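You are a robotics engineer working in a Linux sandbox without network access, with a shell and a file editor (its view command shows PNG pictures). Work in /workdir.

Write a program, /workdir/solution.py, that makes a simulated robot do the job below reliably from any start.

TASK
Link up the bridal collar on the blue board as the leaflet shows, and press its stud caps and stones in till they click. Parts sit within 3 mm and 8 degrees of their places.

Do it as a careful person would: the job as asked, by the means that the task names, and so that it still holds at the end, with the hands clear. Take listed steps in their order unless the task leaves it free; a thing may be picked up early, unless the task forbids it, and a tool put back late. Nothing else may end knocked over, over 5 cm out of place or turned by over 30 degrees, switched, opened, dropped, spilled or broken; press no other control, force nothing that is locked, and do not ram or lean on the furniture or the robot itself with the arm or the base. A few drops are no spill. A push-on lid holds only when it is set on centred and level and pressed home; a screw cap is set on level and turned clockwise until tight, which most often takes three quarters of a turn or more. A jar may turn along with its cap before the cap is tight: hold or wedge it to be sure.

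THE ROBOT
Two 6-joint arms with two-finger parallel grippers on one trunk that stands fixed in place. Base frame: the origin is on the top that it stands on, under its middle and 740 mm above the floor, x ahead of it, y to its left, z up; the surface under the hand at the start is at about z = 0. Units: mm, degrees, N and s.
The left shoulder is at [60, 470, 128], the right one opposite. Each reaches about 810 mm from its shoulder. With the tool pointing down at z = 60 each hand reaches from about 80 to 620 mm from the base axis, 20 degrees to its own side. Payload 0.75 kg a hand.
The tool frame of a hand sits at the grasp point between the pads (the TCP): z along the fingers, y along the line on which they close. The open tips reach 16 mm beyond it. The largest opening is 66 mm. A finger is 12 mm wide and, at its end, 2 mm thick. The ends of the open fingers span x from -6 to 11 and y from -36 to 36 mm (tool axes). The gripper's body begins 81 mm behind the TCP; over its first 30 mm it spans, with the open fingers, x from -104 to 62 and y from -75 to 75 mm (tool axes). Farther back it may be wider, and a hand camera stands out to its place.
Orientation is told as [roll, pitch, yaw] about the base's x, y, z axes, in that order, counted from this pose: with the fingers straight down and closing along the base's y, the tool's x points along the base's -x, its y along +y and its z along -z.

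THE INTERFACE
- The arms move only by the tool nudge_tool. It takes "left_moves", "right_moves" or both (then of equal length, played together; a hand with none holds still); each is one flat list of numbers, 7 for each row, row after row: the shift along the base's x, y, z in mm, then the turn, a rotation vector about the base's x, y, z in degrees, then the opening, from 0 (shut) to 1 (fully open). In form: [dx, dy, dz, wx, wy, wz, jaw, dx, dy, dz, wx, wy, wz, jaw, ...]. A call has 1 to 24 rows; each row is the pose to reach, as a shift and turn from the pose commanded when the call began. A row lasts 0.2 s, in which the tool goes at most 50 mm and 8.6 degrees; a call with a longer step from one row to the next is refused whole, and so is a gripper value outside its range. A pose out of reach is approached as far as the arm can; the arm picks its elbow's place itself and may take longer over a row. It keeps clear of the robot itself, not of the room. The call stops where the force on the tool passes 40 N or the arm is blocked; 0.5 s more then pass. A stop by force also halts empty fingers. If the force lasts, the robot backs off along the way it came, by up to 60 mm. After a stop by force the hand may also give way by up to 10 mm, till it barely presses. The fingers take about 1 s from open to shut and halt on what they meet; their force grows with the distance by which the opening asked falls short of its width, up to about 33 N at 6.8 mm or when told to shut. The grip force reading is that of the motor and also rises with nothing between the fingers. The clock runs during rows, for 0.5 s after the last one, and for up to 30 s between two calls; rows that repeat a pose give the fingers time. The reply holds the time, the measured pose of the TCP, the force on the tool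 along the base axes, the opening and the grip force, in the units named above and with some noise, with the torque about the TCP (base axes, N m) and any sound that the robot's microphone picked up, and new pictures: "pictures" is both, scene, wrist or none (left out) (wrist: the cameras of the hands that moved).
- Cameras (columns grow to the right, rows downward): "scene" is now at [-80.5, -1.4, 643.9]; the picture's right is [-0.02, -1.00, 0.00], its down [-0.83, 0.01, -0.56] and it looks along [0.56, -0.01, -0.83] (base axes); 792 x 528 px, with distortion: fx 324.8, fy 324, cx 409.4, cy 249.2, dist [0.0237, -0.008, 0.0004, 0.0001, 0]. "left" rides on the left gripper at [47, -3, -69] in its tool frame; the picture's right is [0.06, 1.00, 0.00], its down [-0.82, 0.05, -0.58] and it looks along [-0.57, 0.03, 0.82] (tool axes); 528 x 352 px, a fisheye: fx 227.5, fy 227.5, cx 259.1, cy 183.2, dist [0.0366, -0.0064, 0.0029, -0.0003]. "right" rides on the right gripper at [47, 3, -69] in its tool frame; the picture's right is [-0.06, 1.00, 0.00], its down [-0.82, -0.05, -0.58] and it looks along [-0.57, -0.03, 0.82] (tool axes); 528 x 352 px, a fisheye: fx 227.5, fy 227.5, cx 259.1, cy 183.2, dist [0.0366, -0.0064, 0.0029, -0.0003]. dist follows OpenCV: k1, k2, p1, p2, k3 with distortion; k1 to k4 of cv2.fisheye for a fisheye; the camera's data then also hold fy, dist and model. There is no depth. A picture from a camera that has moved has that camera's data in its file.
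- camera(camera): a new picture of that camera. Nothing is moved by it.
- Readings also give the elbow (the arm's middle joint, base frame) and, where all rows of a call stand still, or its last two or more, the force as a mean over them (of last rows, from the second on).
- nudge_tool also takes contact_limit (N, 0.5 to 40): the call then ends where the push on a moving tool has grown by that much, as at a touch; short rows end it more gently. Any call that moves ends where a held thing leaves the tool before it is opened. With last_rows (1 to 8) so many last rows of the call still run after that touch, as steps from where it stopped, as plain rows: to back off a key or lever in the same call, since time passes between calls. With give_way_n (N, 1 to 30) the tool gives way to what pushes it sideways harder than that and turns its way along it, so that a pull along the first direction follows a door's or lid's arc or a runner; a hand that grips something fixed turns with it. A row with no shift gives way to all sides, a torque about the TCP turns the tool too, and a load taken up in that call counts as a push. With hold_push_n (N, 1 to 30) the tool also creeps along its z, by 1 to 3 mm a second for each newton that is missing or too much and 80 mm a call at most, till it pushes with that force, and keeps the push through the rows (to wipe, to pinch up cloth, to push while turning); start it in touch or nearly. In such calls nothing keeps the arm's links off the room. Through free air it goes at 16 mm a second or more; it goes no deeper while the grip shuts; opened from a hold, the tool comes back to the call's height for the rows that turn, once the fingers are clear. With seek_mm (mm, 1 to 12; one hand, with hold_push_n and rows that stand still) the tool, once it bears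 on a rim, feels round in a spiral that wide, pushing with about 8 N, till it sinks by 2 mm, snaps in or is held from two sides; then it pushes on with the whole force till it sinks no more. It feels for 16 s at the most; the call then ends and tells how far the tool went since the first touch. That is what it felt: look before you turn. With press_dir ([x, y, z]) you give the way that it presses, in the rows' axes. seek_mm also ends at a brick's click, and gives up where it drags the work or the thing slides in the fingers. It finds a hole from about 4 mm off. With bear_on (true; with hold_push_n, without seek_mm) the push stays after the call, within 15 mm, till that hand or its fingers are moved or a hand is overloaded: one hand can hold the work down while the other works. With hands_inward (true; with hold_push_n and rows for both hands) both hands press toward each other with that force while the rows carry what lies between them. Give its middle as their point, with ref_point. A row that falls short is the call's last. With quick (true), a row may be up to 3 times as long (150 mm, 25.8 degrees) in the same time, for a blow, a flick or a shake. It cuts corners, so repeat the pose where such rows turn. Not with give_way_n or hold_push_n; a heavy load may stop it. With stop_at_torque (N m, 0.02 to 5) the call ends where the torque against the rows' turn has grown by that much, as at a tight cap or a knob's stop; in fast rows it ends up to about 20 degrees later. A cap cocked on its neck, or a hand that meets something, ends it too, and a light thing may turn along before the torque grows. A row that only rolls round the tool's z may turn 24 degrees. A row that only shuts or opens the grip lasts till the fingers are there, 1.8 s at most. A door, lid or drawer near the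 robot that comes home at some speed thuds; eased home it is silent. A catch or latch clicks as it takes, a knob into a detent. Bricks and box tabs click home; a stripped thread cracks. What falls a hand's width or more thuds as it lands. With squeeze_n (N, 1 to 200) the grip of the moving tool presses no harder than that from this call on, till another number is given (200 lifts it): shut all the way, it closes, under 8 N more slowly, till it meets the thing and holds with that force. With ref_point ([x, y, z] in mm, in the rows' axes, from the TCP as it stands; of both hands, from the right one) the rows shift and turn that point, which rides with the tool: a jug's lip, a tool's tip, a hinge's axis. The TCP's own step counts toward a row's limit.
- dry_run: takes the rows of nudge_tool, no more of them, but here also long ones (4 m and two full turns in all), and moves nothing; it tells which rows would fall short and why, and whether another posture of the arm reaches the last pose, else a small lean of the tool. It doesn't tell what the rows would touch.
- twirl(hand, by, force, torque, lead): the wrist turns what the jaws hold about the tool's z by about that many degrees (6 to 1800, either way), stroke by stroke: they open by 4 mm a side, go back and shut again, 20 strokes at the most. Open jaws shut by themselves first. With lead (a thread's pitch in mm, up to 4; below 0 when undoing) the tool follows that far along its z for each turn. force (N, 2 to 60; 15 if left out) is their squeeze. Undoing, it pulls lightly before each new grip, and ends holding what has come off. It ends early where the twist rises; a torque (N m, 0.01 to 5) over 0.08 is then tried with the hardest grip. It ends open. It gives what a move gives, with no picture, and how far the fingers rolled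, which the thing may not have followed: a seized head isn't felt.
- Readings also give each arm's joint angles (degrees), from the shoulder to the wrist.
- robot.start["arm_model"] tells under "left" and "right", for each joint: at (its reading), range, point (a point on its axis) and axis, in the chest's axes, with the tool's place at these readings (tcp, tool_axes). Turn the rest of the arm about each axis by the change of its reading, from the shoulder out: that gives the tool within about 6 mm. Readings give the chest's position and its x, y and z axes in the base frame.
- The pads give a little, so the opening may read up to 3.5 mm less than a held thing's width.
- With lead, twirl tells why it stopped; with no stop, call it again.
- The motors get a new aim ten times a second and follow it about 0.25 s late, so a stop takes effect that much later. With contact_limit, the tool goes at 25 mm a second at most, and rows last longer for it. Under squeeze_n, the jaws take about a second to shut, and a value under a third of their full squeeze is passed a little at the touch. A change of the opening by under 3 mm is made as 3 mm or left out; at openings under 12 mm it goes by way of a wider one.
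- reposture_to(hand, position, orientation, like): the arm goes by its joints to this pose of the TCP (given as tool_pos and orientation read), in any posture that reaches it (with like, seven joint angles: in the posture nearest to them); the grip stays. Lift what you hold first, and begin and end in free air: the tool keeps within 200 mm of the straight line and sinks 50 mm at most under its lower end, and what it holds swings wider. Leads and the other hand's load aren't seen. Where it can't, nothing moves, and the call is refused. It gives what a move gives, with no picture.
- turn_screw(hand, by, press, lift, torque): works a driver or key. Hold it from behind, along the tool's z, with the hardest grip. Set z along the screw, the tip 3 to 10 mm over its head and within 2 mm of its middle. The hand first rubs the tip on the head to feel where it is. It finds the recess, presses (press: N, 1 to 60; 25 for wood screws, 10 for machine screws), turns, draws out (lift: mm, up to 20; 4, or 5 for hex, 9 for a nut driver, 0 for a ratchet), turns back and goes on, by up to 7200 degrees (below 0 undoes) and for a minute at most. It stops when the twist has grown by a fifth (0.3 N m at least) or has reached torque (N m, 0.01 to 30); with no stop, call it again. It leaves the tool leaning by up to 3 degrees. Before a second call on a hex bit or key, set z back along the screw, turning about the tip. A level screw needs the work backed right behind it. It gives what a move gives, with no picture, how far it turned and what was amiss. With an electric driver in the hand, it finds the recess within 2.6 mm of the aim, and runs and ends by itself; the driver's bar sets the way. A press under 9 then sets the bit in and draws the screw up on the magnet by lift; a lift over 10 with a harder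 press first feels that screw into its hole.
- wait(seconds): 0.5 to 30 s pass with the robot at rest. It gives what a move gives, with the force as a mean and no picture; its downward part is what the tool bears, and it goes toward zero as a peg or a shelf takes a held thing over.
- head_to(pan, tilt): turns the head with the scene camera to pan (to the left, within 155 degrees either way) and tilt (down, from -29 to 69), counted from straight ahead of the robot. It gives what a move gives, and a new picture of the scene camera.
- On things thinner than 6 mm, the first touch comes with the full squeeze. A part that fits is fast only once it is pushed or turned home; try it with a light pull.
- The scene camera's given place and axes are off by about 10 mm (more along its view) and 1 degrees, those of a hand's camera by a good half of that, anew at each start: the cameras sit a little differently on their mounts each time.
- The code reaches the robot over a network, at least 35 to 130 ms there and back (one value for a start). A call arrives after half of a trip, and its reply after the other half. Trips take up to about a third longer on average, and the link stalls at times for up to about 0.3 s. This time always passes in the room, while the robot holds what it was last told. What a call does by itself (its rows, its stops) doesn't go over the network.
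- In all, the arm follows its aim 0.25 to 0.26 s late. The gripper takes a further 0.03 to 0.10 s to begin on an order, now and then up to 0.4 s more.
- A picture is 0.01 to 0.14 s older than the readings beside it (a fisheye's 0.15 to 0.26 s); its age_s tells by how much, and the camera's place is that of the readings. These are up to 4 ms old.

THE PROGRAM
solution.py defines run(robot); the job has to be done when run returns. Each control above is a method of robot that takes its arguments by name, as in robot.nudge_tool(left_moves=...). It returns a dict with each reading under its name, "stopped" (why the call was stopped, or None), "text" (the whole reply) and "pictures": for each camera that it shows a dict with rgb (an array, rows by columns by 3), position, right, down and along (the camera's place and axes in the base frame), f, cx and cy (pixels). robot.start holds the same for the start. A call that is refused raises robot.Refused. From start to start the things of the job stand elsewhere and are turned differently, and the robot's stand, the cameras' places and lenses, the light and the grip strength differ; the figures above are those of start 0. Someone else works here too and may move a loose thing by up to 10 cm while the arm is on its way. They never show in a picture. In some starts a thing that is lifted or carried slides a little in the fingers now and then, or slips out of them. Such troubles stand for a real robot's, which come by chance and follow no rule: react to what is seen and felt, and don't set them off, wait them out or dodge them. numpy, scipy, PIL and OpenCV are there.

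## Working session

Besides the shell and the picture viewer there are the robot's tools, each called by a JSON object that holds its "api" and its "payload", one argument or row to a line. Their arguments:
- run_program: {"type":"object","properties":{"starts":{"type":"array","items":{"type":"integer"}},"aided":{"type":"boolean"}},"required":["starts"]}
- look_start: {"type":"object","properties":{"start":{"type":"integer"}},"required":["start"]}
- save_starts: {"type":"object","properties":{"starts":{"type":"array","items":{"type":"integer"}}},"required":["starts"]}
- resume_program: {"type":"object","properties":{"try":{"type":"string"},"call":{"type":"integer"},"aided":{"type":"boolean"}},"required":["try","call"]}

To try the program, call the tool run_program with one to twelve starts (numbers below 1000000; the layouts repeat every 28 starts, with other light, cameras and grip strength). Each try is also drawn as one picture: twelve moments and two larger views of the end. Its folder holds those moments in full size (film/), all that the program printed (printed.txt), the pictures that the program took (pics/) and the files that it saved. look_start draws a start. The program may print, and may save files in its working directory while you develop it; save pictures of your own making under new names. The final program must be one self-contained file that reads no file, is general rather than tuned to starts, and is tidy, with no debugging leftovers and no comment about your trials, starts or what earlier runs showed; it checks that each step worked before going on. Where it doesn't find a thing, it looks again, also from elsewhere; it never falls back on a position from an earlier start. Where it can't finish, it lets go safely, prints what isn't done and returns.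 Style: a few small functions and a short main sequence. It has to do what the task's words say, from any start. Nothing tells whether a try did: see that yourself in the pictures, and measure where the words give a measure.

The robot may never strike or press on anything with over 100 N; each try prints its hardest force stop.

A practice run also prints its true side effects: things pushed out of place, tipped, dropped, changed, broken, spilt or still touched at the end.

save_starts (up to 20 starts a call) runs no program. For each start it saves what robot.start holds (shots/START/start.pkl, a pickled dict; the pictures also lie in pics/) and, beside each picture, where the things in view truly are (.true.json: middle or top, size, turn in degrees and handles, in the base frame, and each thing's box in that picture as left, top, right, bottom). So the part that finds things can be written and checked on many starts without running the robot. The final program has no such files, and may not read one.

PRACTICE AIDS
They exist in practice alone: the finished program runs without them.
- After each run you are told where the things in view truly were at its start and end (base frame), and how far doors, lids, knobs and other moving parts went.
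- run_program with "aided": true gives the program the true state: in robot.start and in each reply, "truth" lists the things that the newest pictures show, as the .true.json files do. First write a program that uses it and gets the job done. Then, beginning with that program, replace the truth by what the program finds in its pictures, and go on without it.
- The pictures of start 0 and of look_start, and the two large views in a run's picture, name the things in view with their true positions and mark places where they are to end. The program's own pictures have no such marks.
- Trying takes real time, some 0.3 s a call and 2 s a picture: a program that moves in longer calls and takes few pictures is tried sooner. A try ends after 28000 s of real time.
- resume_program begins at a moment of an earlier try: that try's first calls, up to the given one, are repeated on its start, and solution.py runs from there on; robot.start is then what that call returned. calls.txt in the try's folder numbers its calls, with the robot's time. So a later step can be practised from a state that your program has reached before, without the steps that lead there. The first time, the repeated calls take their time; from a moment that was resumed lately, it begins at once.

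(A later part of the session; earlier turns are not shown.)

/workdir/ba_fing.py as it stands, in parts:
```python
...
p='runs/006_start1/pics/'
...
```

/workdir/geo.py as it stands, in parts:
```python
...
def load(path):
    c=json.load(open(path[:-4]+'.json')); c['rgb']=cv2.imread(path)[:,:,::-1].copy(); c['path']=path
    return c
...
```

```bash
cd /workdir
mkdir -p src; cat > src/a_head.py <<'E'
"""Link up the bridal collar on the blue board, then press in its stud caps and stones.

The arm readings are too coarse for this work, so each hand camera is first tied to its own
fingertips and to the board. Every part is then measured in the fingers and steered onto its place.
Lengths are in mm, angles in degrees, poses are 4 x 4 matrices.
"""
import cv2
import numpy as np
from scipy import ndimage, optimize
from scipy.spatial.transform import Rotation


class Trouble(Exception):
    """A step did not work."""


# ---------------------------------------------------------------- poses

def pose(shift=(0, 0, 0), turn=(0, 0, 0)):
    T = np.eye(4)
    T[:3, :3] = cv2.Rodrigues(np.radians(np.asarray(turn, float)))[0]
    T[:3, 3] = shift
    return T


def flat(x, y, z=0.0, yaw=0.0):
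    return pose((x, y, z), (0, 0, yaw))


def inv(T):
    return np.linalg.inv(T)


def carry(T, points):
    return np.asarray(points, float) @ T[:3, :3].T + T[:3, 3]


def gap(A, B):
    """The shift and the rotation vector that lead from pose B to pose A."""
    turn = Rotation.from_matrix(A[:3, :3] @ B[:3, :3].T).as_rotvec(degrees=True)
    return np.r_[A[:3, 3] - B[:3, 3], turn]


def yaw_of(T):
    return np.degrees(np.arctan2(T[1, 0], T[0, 0]))


def tilt_of(T):
    return np.degrees(np.arccos(np.clip(T[2, 2], -1, 1)))


def raised(T, height):
    return pose((0, 0, height)) @ T


def unit(v):
    return v / (np.linalg.norm(v, axis=-1, keepdims=True) + 1e-12)

E
cat > src/d_arm.py <<'E'

# ---------------------------------------------------------------- one arm

UPPER_ARM, FOREARM, WRIST = (59.55, 0.0, 300.0), 300.0, 199.7
JOINT_AXES = np.eye(3)[[2, 1, 1, 2, 1, 2]]
FINGERS_DOWN = pose(turn=(0, 180, 0))
FULL_OPENING = 66.0


class Arm:
    """Moves an arm by its joint angles and makes up for the play that friction gives each joint."""

    def __init__(self, robot, side):
        self.robot, self.side = robot, side
        self.shoulder = np.array([60.0, 470.0 if side == "left" else -470.0, 128.0])
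        self.offsets = np.zeros(6)                  # true joint angles less the read ones
        self.mount = np.eye(4)                      # camera in the tool frame
        self.play = np.array([[0.0, half] for half in (0.25, 1.0, 0.5, 0.35, 0.33, 0.3)])
        self.play_doubt = np.array([np.diag([0.3, 0.3 * half]) ** 2 for half in self.play[:, 1]])
        self.opening = FULL_OPENING
        self.read(robot.start)
        self.aim = self.q.copy()                    # the joint angles last commanded

    def forward(self, q, jacobian=False):
        T, points, axes = pose(self.shoulder), [], []
        links = ((0, 0, 0), (0, 0, 0), UPPER_ARM, (0, 0, FOREARM), (0, 0, 0), (0, 0, 0))
        for link, axis, angle in zip(links, JOINT_AXES, q):
            T = T @ pose(link, axis * angle)
            points.append(T[:3, 3])
            axes.append(T[:3, :3] @ axis)
        T = T @ pose((0, 0, WRIST))
        if not jacobian:
            return T
        return T, np.r_[np.radians(np.cross(axes, T[:3, 3] - np.array(points))).T, np.transpose(axes)]

    def stretch(self, T):
        """Distance from the shoulder to the wrist with the tool at T."""
        return np.linalg.norm(carry(T, (0, 0, -WRIST)) - self.shoulder)

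    def inverse(self, T):
        x, y, z = carry(T, (0, 0, -WRIST)) - self.shoulder
        upper, kink = np.hypot(UPPER_ARM[0], UPPER_ARM[2]), np.arctan2(UPPER_ARM[0], UPPER_ARM[2])
        bend = np.arccos(np.clip((x * x + y * y + z * z - upper ** 2 - FOREARM ** 2) / (2 * upper * FOREARM), -1, 1))
        lift = np.arctan2(np.hypot(x, y), z) - np.arctan2(FOREARM * np.sin(bend), upper + FOREARM * np.cos(bend))
        q = np.degrees([np.arctan2(y, x), lift - kink, bend + kink])
        R = (pose(turn=(0, 0, q[0])) @ pose(turn=(0, q[1] + q[2], 0)))[:3, :3].T @ T[:3, :3]
        return np.r_[q, np.degrees([np.arctan2(R[1, 2], R[0, 2]), np.arccos(R[2, 2]), np.arctan2(R[2, 1], -R[2, 0])])]

    def read(self, reply):
        self.reply = reply
        T = pose(reply[self.side + "_tool_pos"])
        T[:3, :3] = Rotation.from_euler("xyz", reply[self.side + "_orientation"], degrees=True).as_matrix()
        self.q = self.inverse(T @ FINGERS_DOWN)
        self.width = reply[self.side + "_grip_width"]

    def command(self, aims, **options):
        """Play a list of joint aims, split into rows and calls of the allowed length."""
        poses = [self.forward(self.aim)]
        for aim in aims:
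            step = gap(self.forward(aim), poses[-1])
            count = int(max(np.linalg.norm(step[:3]) / 42, np.linalg.norm(step[3:]) / 7.8)) + 1
            poses += [self.forward(self.aim + (aim - self.aim) * (i + 1) / count) for i in range(count)]
            self.aim = np.array(aim)
        for first in range(0, len(poses) - 1, 24):
            rows = [np.r_[gap(T, poses[first]), self.opening / FULL_OPENING] for T in poses[first + 1:first + 25]]
            self.read(self.robot.nudge_tool(**{self.side + "_moves": np.ravel(rows).tolist()}, **options))
            if self.reply["stopped"]:
                self.aim = self.q + self.play[:, 0]
                raise Trouble(f"the {self.side} arm was stopped: {self.reply['stopped']}")

    def follow(self, path, rest=1, learn=True):
        """Lead the joints through a list of angles, each aim set beyond its angle by the joint's play."""
        start, last, lead, way, aims = self.q, self.q, self.aim - self.q, np.zeros(6), []
        for q in path:
            way = np.where(abs(q - last) > 1e-3, np.sign(q - last), way)
            lead = np.where(way != 0, self.play[:, 0] + way * self.play[:, 1], lead)
            aims.append(q + lead)
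            last = q
        self.command(aims + aims[-1:] * rest)
        if learn:
            self.learn_play(way, self.q - start, last - start)

    def learn_play(self, way, moved, asked):
        travel = np.linalg.norm(moved[:3])
        for j in range(6):
            doubt = self.play_doubt[j] + np.diag([1.0, 0.4]) * (0.001 + 0.001 * min(travel, 40)) * self.play[j, 1]
            if way[j]:
                row = np.array([1, way[j]])
                miss = self.aim[j] - self.q[j] - row @ self.play[j]
                if abs(moved[j]) < 0.3 * min(abs(asked[j]), 0.1):
                    miss += 0.08 * way[j] * self.play[j, 1] ** 0.5
                gain = doubt @ row / (row @ doubt @ row + 0.001 * self.play[j, 1])
                self.play[j] += gain * miss
                self.play[j, 1] = np.clip(self.play[j, 1], 0.08, 2.5)
                doubt = doubt - np.outer(gain, row @ doubt)
            self.play_doubt[j] = doubt

    def settle(self, goal, within=0.2, tries=5):
        """Creep up on a goal for the read tool pose till the fingertips are that near to it."""
        weight = 1 / np.array([0.05, 0.05, 0.1, 0.4, 0.4, 0.5])
        for attempt in range(tries + 1):
            T, J = self.forward(self.q, jacobian=True)
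            miss = gap(goal, T)
            tips = miss[:3] + np.cross(np.radians(miss[3:]), 20 * T[:3, 2])
            done = np.hypot(*tips[:2]) < within and abs(tips[2]) < 2 * within and abs(miss[3:]).max() < 0.5 + within
            if done or attempt == tries:
                return done
            J[:3] += np.cross(np.radians(J[3:].T), 20 * T[:3, 2]).T
            free = np.ones(6, bool)
            for _ in range(3):
                step = np.zeros(6)
                A = J[:, free] * weight[:, None]
                step[free] = np.linalg.solve(A.T @ A + np.eye(free.sum()), A.T @ (np.r_[tips, miss[3:]] * weight))
                free &= abs(step) > (0.03, 0.03, 0.04, 0.04, 0.04, 0.3)
            self.follow([self.q + step * free])

E
cat > src/z_dev.py <<'E'


# ---- development logging
import pickle as _pickle, time as _time, traceback as _tb
LOG = []


class _Rec:
    def __init__(self, robot):
        self._r = robot
        self.start = robot.start
        self.Refused = robot.Refused
        self._keep('start', {}, robot.start)

    def _keep(self, name, kw, r):
        d = dict(r)
        d['pictures'] = {c: {k: v for k, v in p.items() if k != 'rgb'} for c, p in (r.get('pictures') or {}).items()}
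        LOG.append((name, kw, d))
        extra = [l for l in r['text'].split('\n') if l and not l.startswith(('t:', 'left_', 'right_', 'left joints', 'right joints', 'chest', 'head', 'pictures'))]
        if extra:
            print('  [%d t=%s]' % (len(LOG) - 1, r.get('t')), extra)

    def __getattr__(self, name):
        def call(**kw):
            r = getattr(self._r, name)(**kw)
            self._keep(name, kw, r)
            return r
        return call


_run = run


def run(robot):
    np.set_printoptions(precision=2, suppress=True, linewidth=200)
    try:
        _run(_Rec(robot))
    finally:
        _pickle.dump(LOG, open('log.pkl', 'wb'))
        print('cpu', round(_time.process_time(), 1))
E
cat > t_servo.py <<'E'
def run(robot):
    rng=np.random.default_rng(0)
    for side,sg in (('left',1),('right',-1)):
        A=Arm(robot,side)
        def line(G,n):
            T=A.forward(A.q); d=gap(G,T)
            return [A.inverse(pose(T[:3,3]+d[:3]*i/n,d[3:]*i/n)@pose(-T[:3,3])@T) for i in range(1,n+1)]
        def e(G): return gap(G@pose((0,0,20)),A.forward(A.q)@pose((0,0,20)))
        f=A.follow
        def follow(path,**k):
            f(path,**k); print('    ',e(G))
        A.follow=follow
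        for k in range(5):
            G=flat(rng.uniform(180,320),sg*rng.uniform(0,250),130,-sg*rng.uniform(0,90))@FINGERS_DOWN
            print(side,'go'); A.follow(line(G,10))
            G=raised(G,-40); print(' down'); A.follow(line(G,4)); A.settle(G)
            G=pose((*rng.normal(0,.8,2),-8))@G; print(' down8'); A.follow(line(G,2)); A.settle(G)
            G=pose((*rng.normal(0,.4,2),-4))@G; print(' down4'); A.follow(line(G,2)); A.settle(G)
            print(A.play.T)
        G=flat(330,sg*470,250)@FINGERS_DOWN; A.follow(line(G,12))
E
cat src/a_head.py src/d_arm.py t_servo.py src/z_dev.py > solution.py; python3 -c "
import pickle,numpy as np
exec(open('solution.py').read())
class R: start=pickle.load(open('shots/3/start.pkl','rb'))
for s in ('left','right'):
    A=Arm(R,s); print(A.q,R.start[s+'_joint angles'],A.forward(A.q)[:3,3],R.start[s+'_tool_pos'])
"
```

```text
[-6.41027189e+01  4.39760606e+01  2.43831983e+01 -9.56706723e-03
  1.12535119e+02 -6.40035239e+01] [64.1, 43.9, 0.0, 24.6, 0.1, 112.4, 64.0] [290.1  -4.  213.5] [290.1, -4.0, 213.5]
[ 2.93793632e+01 -1.55720433e+01  9.36609465e+01 -6.49708402e-02
  1.02407045e+02  2.95646313e+01] [29.4, -15.5, 0.0, 93.6, -0.1, 102.5, 29.6] [ 294.2 -338.4  295.2] [294.2, -338.4, 295.2]
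```

{"api": "run_program", "payload": {
  "starts": [2],
  "aided": true
}}

```text
start 2: the program ran to its end; ended at 220 s after 179 calls; force stops 0; side effects: none; picture: runs/008_start2/film.png
truly, at the start (base frame, mm): long pendant plate middle [47.0, 126.0, 6.0], turned 161.0 degrees; left end plate middle [495.0, 305.0, 5.0], turned -98.0 degrees; right end plate middle [367.0, 168.0, 5.0], turned -3.0 degrees; link plate middle [91.0, 319.0, 4.0], turned -125.0 degrees; link plate middle [219.0, 250.0, 4.0], turned -70.0 degrees; stud cap middle [230.0, -201.0, 6.0], turned -25.0 degrees; stud cap middle [301.0, -404.0, 6.0], turned 103.0 degrees; stud cap middle [411.0, -144.0, 6.0], turned 149.0 degrees; stud cap middle [293.0, -268.0, 6.0], turned -24.0 degrees; red cabochon middle [171.0, -295.0, 8.0], turned -93.0 degrees; white cabochon middle [194.0, -223.0, 7.0], turned -93.0 degrees; white cabochon middle [402.0, -376.0, 7.0], turned 2.0 degrees; green cabochon middle [30.0, -181.0, 8.0], turned 150.0 degrees; green cabochon middle [248.0, -312.0, 8.0], turned -2.0 degrees; blue cabochon middle [365.0, -317.0, 8.0], turned 152.0 degrees; blue cabochon middle [87.0, -107.0, 8.0], turned 178.0 degrees
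truly, at the end (base frame, mm): long pendant plate middle [47.0, 126.0, 6.0], turned 161.0 degrees; left end plate middle [495.0, 305.0, 5.0], turned -98.0 degrees; right end plate middle [367.0, 168.0, 5.0], turned -3.0 degrees; link plate middle [91.0, 319.0, 4.0], turned -125.0 degrees; link plate middle [219.0, 250.0, 4.0], turned -70.0 degrees; stud cap middle [230.0, -201.0, 6.0], turned -25.0 degrees; stud cap middle [301.0, -404.0, 6.0], turned 103.0 degrees; stud cap middle [411.0, -144.0, 6.0], turned 149.0 degrees; stud cap middle [293.0, -268.0, 6.0], turned -24.0 degrees; red cabochon middle [171.0, -295.0, 8.0], turned -93.0 degrees; white cabochon middle [194.0, -223.0, 7.0], turned -93.0 degrees; white cabochon middle [402.0, -376.0, 7.0], turned 2.0 degrees; green cabochon middle [30.0, -181.0, 8.0], turned 150.0 degrees; green cabochon middle [248.0, -312.0, 8.0], turned -2.0 degrees; blue cabochon middle [365.0, -317.0, 8.0], turned 152.0 degrees; blue cabochon middle [87.0, -107.0, 8.0], turned 178.0 degrees
8  0.07 -1.3  -0.17  0.15  0.14]
     [-0.38 -0.03 -1.4  -0.17  0.15  0.14]
     [ 0.09  0.01  1.7   0.24 -0.34  0.14]
     [-0.4  -0.46 -0.4   0.04 -0.09  0.14]
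 down8
     [ 0.6  -0.34  0.8   0.04 -0.09 -0.06]
     [-0.37  0.24 -0.   -0.04  0.09 -0.16]
     [-0.09  0.33 -0.3  -0.06 -0.13  0.34]
     [-0.68  0.07 -0.5   0.06  0.13  0.14]
     [ 0.48 -0.08  0.7  -0.09 -0.04 -0.36]
     [ 0.18  0.22  0.9  -0.09 -0.04 -0.16]
 down4
     [-0.26 -0.2  -0.5  -0.02  0.32 -0.16]
     [ 0.94  0.38  1.6   0.2  -0.24  0.04]
     [-0.48 -1.1  -1.   -0.04  0.09  0.24]
     [-0.7  -1.05 -1.8  -0.17  0.15  0.24]
     [-0.45  1.11  0.2  -0.   -0.    0.24]
     [-0.72  0.92  1.2   0.04 -0.09  0.24]
[[-0.01 -0.27 -0.75 -0.    0.37 -0.  ]
 [ 0.21  0.97  0.35  0.08  0.08  0.08]]
right go
     [ 0.1  -0.78 -2.8  -0.27  0.43 -0.54]
 down
     [ 0.53  1.21  0.1  -0.02 -0.22  0.46]
     [-0.29  0.24  0.5   0.07 -0.19  0.46]
     [ 0.41 -0.99 -0.4  -0.04  0.09  0.16]
     [-0.29 -0.19 -0.3  -0.04  0.09 -0.04]
     [-0.29  0.01 -0.3  -0.04  0.09 -0.04]
     [-0.35 -0.18  0.7  -0.    0.    0.46]
 down8
     [-0.49 -0.91 -0.8  -0.22  0.02  0.16]
     [-0.04  0.05  0.2  -0.06 -0.13 -0.24]
 down4
     [-0.41  0.54 -0.3  -0.07  0.19 -0.14]
     [ 1.08 -0.22  0.9   0.04 -0.09 -0.04]
     [ 0.26  0.04 -0.3   0.22 -0.02 -0.14]
     [ 0.13 -0.07 -0.6   0.19  0.07 -0.04]
     [ 0.13  0.03 -0.7   0.19  0.07 -0.04]
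     [ 0.76  0.03  1.3  -0.09 -0.04  0.16]
[[-0.09 -0.07 -0.66 -0.01  0.24  0.08]
 [ 0.24  0.92  0.34  0.19  0.13  0.17]]
right go
     [ 0.35 -0.07  3.5   0.3  -0.28  0.18]
 down
     [ 0.36 -0.02 -1.6  -0.14 -0.04  0.08]
     [ 0.16 -0.22 -0.3  -0.14 -0.04  0.08]
     [ 0.26  0.06  0.9   0.09 -0.05 -0.12]
     [ 0.37  1.33  1.    0.31 -0.06 -0.42]
     [-0.06 -2.93 -2.5  -0.45  0.02 -0.32]
     [-2.5  -0.57 -1.1  -0.26  0.15 -0.22]
 down8
     [ 0.23  0.21  1.5   0.09 -0.05 -0.22]
     [ 0.96  0.1   1.7   0.04 -0.14 -0.12]
     [-0.    1.76  1.4   0.21 -0.23 -0.12]
     [-0.96  0.17 -0.4  -0.05 -0.09 -0.12]
     [ 0.13 -0.27  0.4  -0.14 -0.04 -0.22]
     [ 1.1   0.96  0.2   0.21 -0.23 -0.22]
 down4
     [-0.28  0.99 -0.5  -0.04  0.14 -0.12]
     [ 0.22  0.99  1.8   0.26 -0.15  0.08]
     [ 1.64 -1.1   0.4  -0.01 -0.22  0.18]
     [ 0.28 -0.47 -0.1   0.09 -0.05  0.18]
     [-0.03 -0.3  -0.4   0.   -0.    0.18]
     [-0.13 -0.1  -0.6   0.   -0.    0.28]
[[ 0.07 -0.62 -0.57 -0.37  0.24  0.15]
 [ 0.1   1.06  0.28  0.24  0.1   0.35]]
     [-1.44  0.   -2.4   0.    0.4   0.  ]
cpu 0.9
```

```bash
cd /workdir; head -90 runs/008*/printed.txt
```

```text
left go
     [ 0.   -3.11  6.09 -1.59  0.2  -0.09]
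 down
     [ 0.41 -0.68  0.5   0.21  0.19 -0.09]
     [ 0.7  -1.16  2.3  -0.31 -0.08 -0.09]
     [ 0.61 -0.69  1.8  -0.11 -0.09 -0.09]
     [-0.52  0.18  0.1   0.1  -0.01 -0.09]
     [-0.53  0.89 -0.4   0.12  0.29  0.21]
     [ 0.17 -0.59  0.8  -0.1   0.01  0.01]
 down8
     [ 0.17  1.23 -2.7   0.6  -0.04 -0.09]
     [ 0.99 -0.7   1.8  -0.33 -0.38  0.11]
     [-0.78  0.02  1.8  -0.29  0.12  0.21]
     [-0.58  0.15  1.4  -0.19  0.11  0.21]
     [ 0.19  0.59 -0.2  -0.09  0.21  0.21]
     [-0.    0.79 -0.8   0.19 -0.11 -0.19]
 down4
     [-1.33  0.31 -0.9  -0.09  0.11  0.01]
     [ 1.58  0.4   0.2   0.19 -0.21  0.21]
     [-0.66 -0.59  0.3   0.19 -0.11  0.21]
     [-0.46 -0.29  0.2   0.19 -0.11  0.21]
     [-0.1   0.7  -0.5  -0.1   0.01 -0.29]
     [-0.03  0.71 -0.3  -0.09  0.11 -0.39]
[[ 0.19 -0.67 -0.23 -0.82 -0.25  0.62]
 [ 0.15  0.97  0.45  0.11  0.13  0.31]]
left go
     [ 0.5   3.15 -1.91  1.28 -0.78  0.25]
 down
     [ 0.86 -0.48  0.1   0.34 -0.37  0.34]
     [ 0.33 -0.89  0.4  -0.   -0.   -0.16]
     [-0.51  1.04 -0.2   0.09  0.11 -0.16]
     [-0.24  0.43 -1.2   0.08  0.21 -0.16]
     [ 1.2  -1.57  0.4  -0.21  0.08 -0.16]
     [ 0.6  -0.22  0.5  -0.08 -0.21 -0.26]
 down8
     [-0.91  0.31 -1.1   0.19  0.12  0.54]
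     [0.23 0.54 0.5  0.   0.   0.04]
     [ 0.94 -0.92  0.2  -0.17 -0.32 -0.26]
     [-1.02  1.26 -1.4   0.36  0.44 -0.16]
     [ 0.73  0.04 -0.4  -0.   -0.   -0.26]
     [-0.06 -0.23  1.2  -0.2  -0.02 -0.16]
 down4
     [-0.16 -0.38 -0.7  -0.09 -0.11 -0.26]
     [-0.03 -1.05  1.4  -0.01  0.1  -0.06]
     [ 1.3  -0.08  0.8  -0.1  -0.01 -0.06]
     [ 0.57  0.15  0.4  -0.01  0.1  -0.06]
     [-0.13 -0.35  0.2  -0.01  0.1  -0.06]
     [-0.33 -0.15 -0.   -0.01  0.1  -0.06]
[[-0.2  -0.38 -0.69  0.41  0.24 -0.48]
 [ 0.14  0.99  0.46  0.16  0.12  0.14]]
left go
     [-0.48  1.51  1.6  -0.02  0.1  -0.19]
 down
     [-0.19 -0.06 -1.1   0.08  0.12 -0.19]
     [-0.25 -0.29 -0.2  -0.   -0.   -0.19]
     [-0.25 -0.39  0.1   0.    0.   -0.19]
     [ 0.45 -0.49  0.6  -0.   -0.   -0.19]
     [ 1.42  0.13  0.9   0.04 -0.2   0.01]
     [ 0.38  0.06  0.5   0.12 -0.08  0.01]
 down8
     [-0.45  0.1  -0.5   0.17  0.14  0.01]
     [ 0.97  0.26  1.1   0.04 -0.2  -0.09]
     [ 0.27 -0.1   0.6  -0.12  0.08 -0.19]
     [-0.47  0.33 -1.   -0.04  0.2   0.01]
     [ 0.47 -0.2   0.2  -0.12  0.08 -0.09]
     [-0.02  1.01 -0.2   0.2   0.04 -0.29]
 down4
     [-0.18 -0.06 -0.2  -0.16  0.27  0.11]
[[-0.1  -0.59 -0.81  0.2   0.53 -0.14]
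 [ 0.21  1.03  0.41  0.08  0.14  0.23]]
left go
     [ 0.12  1.95 -7.6   0.85  0.52  0.25]
 down
     [ 0.81 -2.8   0.8  -0.16  0.26  0.05]
     [-0.98 -0.47  0.9  -0.08 -0.05 -0.25]
     [-0.94  1.02 -0.3   0.17  0.11 -0.15]
     [-0.04  1.22 -1.3   0.17  0.1   0.25]
     [ 0.11  0.18  1.   -0.22 -0.02  0.05]
     [-0.08 -0.27 -0.8  -0.09 -0.05 -0.05]
 down8
     [-1.33 -0.18 -1.5  -0.33  0.15  0.25]
     [-0.72 -0.73  0.8  -0.19  0.12  0.15]
     [ 0.85  0.05  0.6   0.05 -0.09  0.15]
     [-0.6   2.34 -3.    0.31  0.07  0.25]
     [-0.11  0.69 -0.2   0.17  0.1   0.25]
     [ 0.12  0.43  1.   -0.   -0.   -0.05]
 down4
     [ 0.93  0.26 -0.2  -0.   -0.   -0.25]
     [-0.66 -0.97  0.1  -0.08 -0.05 -0.25]
     [-0.78 -1.34  0.6  -0.3   0.29  0.15]
```

```bash
cd /workdir; cat > jl.py <<'E'
import pickle,sys,glob,numpy as np
exec(open('src/a_head.py').read()); exec(open('src/d_arm.py').read())
np.set_printoptions(precision=2,suppress=True,linewidth=200)
def joints(run,side):
    LOG=pickle.load(open(glob.glob(f'runs/{run}*/log.pkl')[0],'rb'))
    class R: start=LOG[0][2]
    A=Arm(R,side); C=A.forward(A.q); out=[]
    for name,kw,r in LOG[1:]:
        if side+'_moves' in kw:
            rows=np.array(kw[side+'_moves']).reshape(-1,7); aims=[]
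            for m in rows:
                T=C.copy(); T[:3,:3]=pose(turn=m[3:6])[:3,:3]@C[:3,:3]; T[:3,3]+=m[:3]; aims.append(A.inverse(T))
            C=T; A.read(r); out.append((r['t'],np.array(aims),A.q.copy(),r))
    return out
if __name__=='__main__':
    o=joints(sys.argv[1],sys.argv[2]); 
    for a,b in list(zip(o,o[1:]))[int(sys.argv[3]):int(sys.argv[4])]:
        print('%5.1f'%b[0],' | '.join('%5.2f %5.2f %5.2f'%(b[1][-1][j]-a[1][-1][j],b[2][j]-a[2][j],b[1][-1][j]-b[2][j]) for j in range(5)))
E
python3 jl.py 008 right 35 85
```

```text
159.6 -0.00 -0.02  0.01 |  0.26  0.37  0.83 | -0.77 -0.15 -1.13 |  0.29  0.25 -0.01 |  0.17  0.00  0.42
160.6  0.00  0.00  0.01 | -2.13 -0.27 -1.03 | -0.20 -0.22 -1.11 | -0.18 -0.15 -0.04 |  0.19  0.22  0.39
161.6  0.05 -0.00  0.05 |  2.11  0.02  1.06 |  0.00 -0.04 -1.07 | -0.00  0.00 -0.04 |  0.00  0.03  0.37
162.6  0.06 -0.01  0.12 |  0.26  0.61  0.71 |  0.00 -0.15 -0.92 | -0.00  0.11 -0.15 |  0.00  0.17  0.19
163.6  0.06  0.02  0.16 | -2.17 -0.26 -1.20 |  0.55 -0.09 -0.28 | -0.04 -0.06 -0.13 | -0.15  0.04  0.00
164.8  0.07  0.16  0.08 |  2.60  0.72  0.69 |  0.95  1.00 -0.32 | -0.04  0.00 -0.18 | -1.65 -1.71  0.06
165.8 -0.36 -0.12 -0.16 | -2.02 -0.15 -1.19 |  0.00  0.03 -0.36 | -0.06 -0.10 -0.13 |  0.00 -0.06  0.12
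166.8 -0.00 -0.09 -0.07 |  1.92  0.02  0.72 | -0.76 -0.09 -1.03 |  0.31  0.20 -0.02 |  0.34  0.20  0.26
167.8  0.32  0.12  0.12 |  0.04  0.03  0.74 | -0.00 -0.08 -0.95 | -0.33 -0.30 -0.05 | -0.29 -0.03  0.00
168.8  0.05  0.02  0.16 | -0.00 -0.01  0.74 |  0.75  0.27 -0.47 |  0.16  0.25 -0.14 | -0.07 -0.26  0.20
169.9 -0.40 -0.07 -0.18 |  0.00  0.01  0.73 | -0.75  0.03 -1.25 |  0.16 -0.00  0.02 |  0.29 -0.04  0.53
171.1  0.46  0.26  0.01 |  0.31  0.18  0.86 |  1.01  0.31 -0.55 | -0.30 -0.36  0.07 | -0.87 -0.67  0.33
172.1 -0.31 -0.09 -0.21 |  0.06  0.33  0.60 |  0.00  0.01 -0.56 |  0.24  0.32 -0.00 |  0.27  0.20  0.40
173.1 -0.03  0.04 -0.28 | -1.99 -0.15 -1.24 | -0.82 -0.36 -1.02 | -0.17 -0.11 -0.06 |  0.00  0.11  0.29
174.1 -0.04 -0.06 -0.26 |  0.00 -0.14 -1.10 |  0.76  0.02 -0.28 |  0.00  0.05 -0.11 | -0.08 -0.01  0.23
175.1 -0.00 -0.20 -0.06 |  1.88  0.02  0.76 |  0.24  0.41 -0.44 | -0.00  0.01 -0.12 | -0.10 -0.20  0.33
176.1  0.25 -0.04  0.23 |  0.09  0.20  0.65 | -0.72 -0.06 -1.10 |  0.00  0.05 -0.17 | -0.00 -0.06  0.39
178.9  6.90  7.15 -0.02 | -12.06 -10.56 -0.85 |  2.39  1.57 -0.29 |  0.04 -0.27  0.14 |  8.47  8.44  0.42
180.5 -0.52 -0.40 -0.13 |  5.15  3.33  0.97 |  4.78  4.98 -0.49 |  0.31  0.44  0.00 | -7.93 -7.74  0.22
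181.6  0.35  0.03  0.19 |  0.13  0.29  0.81 | -0.82 -0.27 -1.05 | -0.32 -0.09 -0.23 | -0.08  0.04  0.10
182.6  0.18  0.34  0.03 | -1.82 -0.13 -0.88 |  0.62 -0.03 -0.40 | -0.20 -0.20 -0.23 | -0.02 -0.08  0.16
183.6 -0.36 -0.18 -0.15 | -0.00 -0.04 -0.84 |  0.08  0.07 -0.38 |  0.00  0.00 -0.23 |  0.00 -0.03  0.19
184.6  0.00 -0.02 -0.13 |  0.00 -0.03 -0.81 |  0.00  0.04 -0.42 |  0.00  0.00 -0.23 |  0.00 -0.01  0.20
185.6 -0.00 -0.03 -0.10 |  1.72  0.18  0.74 |  0.00 -0.00 -0.42 |  0.39  0.06  0.09 | -0.00 -0.09  0.29
186.8  0.25  0.02  0.13 |  0.53  0.49  0.78 |  0.97  0.81 -0.25 | -0.00  0.12 -0.03 | -1.60 -1.49  0.18
187.9  0.05 -0.05  0.23 | -0.00  0.06  0.72 |  0.14  0.14 -0.25 | -0.32  0.04 -0.39 | -0.00  0.02  0.17
189.1  0.21  0.20  0.24 |  0.46  0.23  0.95 |  0.32  0.48 -0.41 | -0.14 -0.29 -0.24 | -0.74 -0.90  0.32
190.1  0.00  0.18  0.06 |  0.11  0.24  0.81 | -0.73 -0.04 -1.10 |  0.53  0.20  0.09 |  0.23  0.04  0.51
191.1 -0.28 -0.04 -0.18 | -1.76 -0.00 -0.95 | -0.09 -0.26 -0.92 | -0.46 -0.19 -0.18 |  0.08  0.38  0.20
192.2 -0.08  0.03 -0.30 | -0.10 -0.05 -0.99 |  0.69  0.00 -0.23 |  0.38 -0.07  0.27 | -0.24 -0.03 -0.00
193.2 -0.04 -0.01 -0.33 |  0.00 -0.02 -0.97 |  0.15  0.01 -0.08 |  0.06  0.00  0.33 | -0.22  0.02 -0.24
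194.2 -0.07 -0.07 -0.33 |  1.84  0.02  0.85 |  0.10  0.41 -0.40 |  0.09  0.28  0.13 | -0.15 -0.61  0.22
197.0  7.32  6.82  0.17 | 16.98 17.40  0.43 | -35.21 -34.56 -1.05 | -0.43  0.03 -0.32 | 17.83 17.61  0.44
198.7  0.01  0.01  0.18 |  1.70  1.49  0.64 |  5.36  4.64 -0.32 | -0.15 -0.02 -0.45 | -7.04 -6.63  0.03
199.8  0.00 -0.01  0.19 |  0.19  0.13  0.69 | -0.00  0.06 -0.38 | -0.12  0.00 -0.57 | -0.09 -0.19  0.13
200.8  0.00  0.04  0.15 |  0.02  0.16  0.55 |  0.00 -0.01 -0.36 | -0.07 -0.10 -0.54 |  0.00  0.05  0.07
201.9 -0.00 -0.02  0.16 | -1.78 -0.07 -1.16 |  0.00  0.13 -0.49 | -0.00 -0.10 -0.44 |  0.00  0.14 -0.07
202.9  0.00  0.07  0.10 |  0.00  0.01 -1.17 | -0.76 -0.72 -0.53 |  0.56  0.29 -0.17 |  0.11  0.00  0.04
203.9 -0.55 -0.32 -0.13 | -0.00 -0.02 -1.15 |  0.79  0.31 -0.05 | -0.46 -0.21 -0.43 | -0.00 -0.18  0.23
205.1  0.48  0.18  0.18 |  2.51  0.89  0.47 |  0.62  0.75 -0.18 |  0.29  0.02 -0.16 | -1.31 -1.24  0.16
206.1  0.00  0.04  0.14 | -1.80 -0.03 -1.30 | -0.49  0.09 -0.76 |  0.00  0.11 -0.27 |  0.42 -0.06  0.64
207.1 -0.34 -0.21  0.01 | -0.11 -0.07 -1.34 | -0.14  0.05 -0.95 | -0.24  0.01 -0.52 |  0.13  0.22  0.54
208.1  0.30 -0.01  0.31 | -0.02  0.00 -1.36 | -0.17 -0.38 -0.74 | -0.00 -0.01 -0.50 | -0.47  0.07  0.00
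209.2  0.13  0.15  0.29 | -0.00 -0.04 -1.33 |  0.64  0.22 -0.32 | -0.00 -0.00 -0.50 | -0.03 -0.28  0.26
210.2  0.00  0.03  0.26 |  0.00 -0.01 -1.32 | -0.56 -0.02 -0.86 | -0.10  0.02 -0.62 |  0.52  0.43  0.34
211.4 -0.36 -0.13  0.04 |  1.92 -0.06  0.66 |  1.04  0.76 -0.59 | -0.14 -0.23 -0.52 | -1.16 -1.10  0.29
212.4 -0.00 -0.00  0.04 |  0.17  0.39  0.44 | -0.55 -0.14 -1.00 |  0.54  0.12 -0.11 |  0.17  0.15  0.31
213.4  0.30  0.19  0.15 | -2.00 -0.02 -1.53 | -0.13 -0.25 -0.88 |  0.00  0.21 -0.32 |  0.00  0.06  0.24
214.4 -0.27 -0.09 -0.02 | -0.15 -0.02 -1.66 |  0.42 -0.07 -0.39 | -0.52 -0.21 -0.62 |  0.00  0.10  0.14
215.4 -0.06 -0.04 -0.03 | -0.11 -0.09 -1.68 |  0.12  0.08 -0.35 |  0.00 -0.00 -0.61 | -0.05 -0.09  0.18
```

```bash
cd /workdir; cat > t_servo.py <<'E'
def run(robot):
    rng=np.random.default_rng(0)
    A=Arm(robot,'right')
    G=flat(250,-60,90,60)@FINGERS_DOWN
    q0=A.inverse(G); A.command([q0,q0])
    for k in range(10): A.command([q0])
    st=np.array([.04,.12,.06,.05,.05,0])
    for k in list(range(0,30))+list(range(30,0,-1))+list(range(0,30)): A.command([q0+st*k])
    half=np.array([.25,1.1,.45,.3,.3,0])
    for k in range(14):
        q=q0+rng.normal(0,.15,6)
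        A.command([q+half*a*(-1)**i for i,a in enumerate(np.linspace(2.2,0,12))]+[q])
    for k in range(14):
        q=q0+rng.normal(0,.15,6)
        A.command([q+half*a*(-1)**(i//2) for i,a in enumerate(np.linspace(2.0,0.3,22))]+[q])
E
cat src/a_head.py src/d_arm.py t_servo.py src/z_dev.py > solution.py
```

```text
(no output)
```

{"api": "run_program", "payload": {
  "starts": [2],
  "aided": true
}}

```text
start 2: the program ran to its end; ended at 211 s after 129 calls; force stops 0; side effects: none; picture: runs/009_start2/film.png
truly, at the start (base frame, mm): long pendant plate middle [47.0, 126.0, 6.0], turned 161.0 degrees; left end plate middle [495.0, 305.0, 5.0], turned -98.0 degrees; right end plate middle [367.0, 168.0, 5.0], turned -3.0 degrees; link plate middle [91.0, 319.0, 4.0], turned -125.0 degrees; link plate middle [219.0, 250.0, 4.0], turned -70.0 degrees; stud cap middle [230.0, -201.0, 6.0], turned -25.0 degrees; stud cap middle [301.0, -404.0, 6.0], turned 103.0 degrees; stud cap middle [411.0, -144.0, 6.0], turned 149.0 degrees; stud cap middle [293.0, -268.0, 6.0], turned -24.0 degrees; red cabochon middle [171.0, -295.0, 8.0], turned -93.0 degrees; white cabochon middle [194.0, -223.0, 7.0], turned -93.0 degrees; white cabochon middle [402.0, -376.0, 7.0], turned 2.0 degrees; green cabochon middle [30.0, -181.0, 8.0], turned 150.0 degrees; green cabochon middle [248.0, -312.0, 8.0], turned -2.0 degrees; blue cabochon middle [365.0, -317.0, 8.0], turned 152.0 degrees; blue cabochon middle [87.0, -107.0, 8.0], turned 178.0 degrees
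truly, at the end (base frame, mm): long pendant plate middle [47.0, 126.0, 6.0], turned 161.0 degrees; left end plate middle [495.0, 305.0, 5.0], turned -98.0 degrees; right end plate middle [367.0, 168.0, 5.0], turned -3.0 degrees; link plate middle [91.0, 319.0, 4.0], turned -125.0 degrees; link plate middle [219.0, 250.0, 4.0], turned -70.0 degrees; stud cap middle [230.0, -201.0, 6.0], turned -25.0 degrees; stud cap middle [301.0, -404.0, 6.0], turned 103.0 degrees; stud cap middle [411.0, -144.0, 6.0], turned 149.0 degrees; stud cap middle [293.0, -268.0, 6.0], turned -24.0 degrees; red cabochon middle [171.0, -295.0, 8.0], turned -93.0 degrees; white cabochon middle [194.0, -223.0, 7.0], turned -93.0 degrees; white cabochon middle [402.0, -376.0, 7.0], turned 2.0 degrees; green cabochon middle [30.0, -181.0, 8.0], turned 150.0 degrees; green cabochon middle [248.0, -312.0, 8.0], turned -2.0 degrees; blue cabochon middle [365.0, -317.0, 8.0], turned 152.0 degrees; blue cabochon middle [87.0, -107.0, 8.0], turned 178.0 degrees
cpu 0.7
```

```bash
cd /workdir; cat > plot.py <<'E'
import numpy as np, cv2
def plot(series,w=1300,h=190,title=''):
    im=np.full((h,w,3),255,np.uint8); X=np.concatenate([s[0] for s in series]); Y=np.concatenate([s[1] for s in series])
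    x0,x1,y0,y1=X.min(),X.max()+1e-9,Y.min(),Y.max()+1e-9
    f=lambda x,y:(int(45+(x-x0)/(x1-x0)*(w-55)),int(h-10-(y-y0)/(y1-y0)*(h-20)))
    for y in np.linspace(y0,y1,5): cv2.line(im,f(x0,y),f(x1,y),(225,225,225)); cv2.putText(im,'%.2f'%y,(0,f(x0,y)[1]+4),0,.4,(0,0,0))
    for s,c in zip(series,[(200,0,0),(0,0,220),(0,150,0),(0,150,200),(150,0,150),(0,0,0)]):
        P=[f(a,b) for a,b in zip(*s)]
        for a,b in zip(P,P[1:]): cv2.line(im,a,b,c,1,cv2.LINE_AA)
        for a in P: cv2.circle(im,a,2,c,-1)
    cv2.putText(im,title,(60,14),0,.5,(0,0,0)); return im
E
python3 -c "
from jl import *; from plot import *
o=joints('009','right'); a=np.array([x[1][-1] for x in o]); q=np.array([x[2] for x in o]); t=np.arange(len(o))
cv2.imwrite('v/a.png',np.vstack([plot([(t,a[:,j]-a[0,j]),(t,q[:,j]-a[0,j])],title=str(j)) for j in range(5)]))
print((a-q)[101:115].std(0),(a-q)[115:].std(0))
"
```

```text
[0.08 0.15 0.19 0.06 0.1  0.09] [0.07 0.07 0.15 0.07 0.13 0.08]
```

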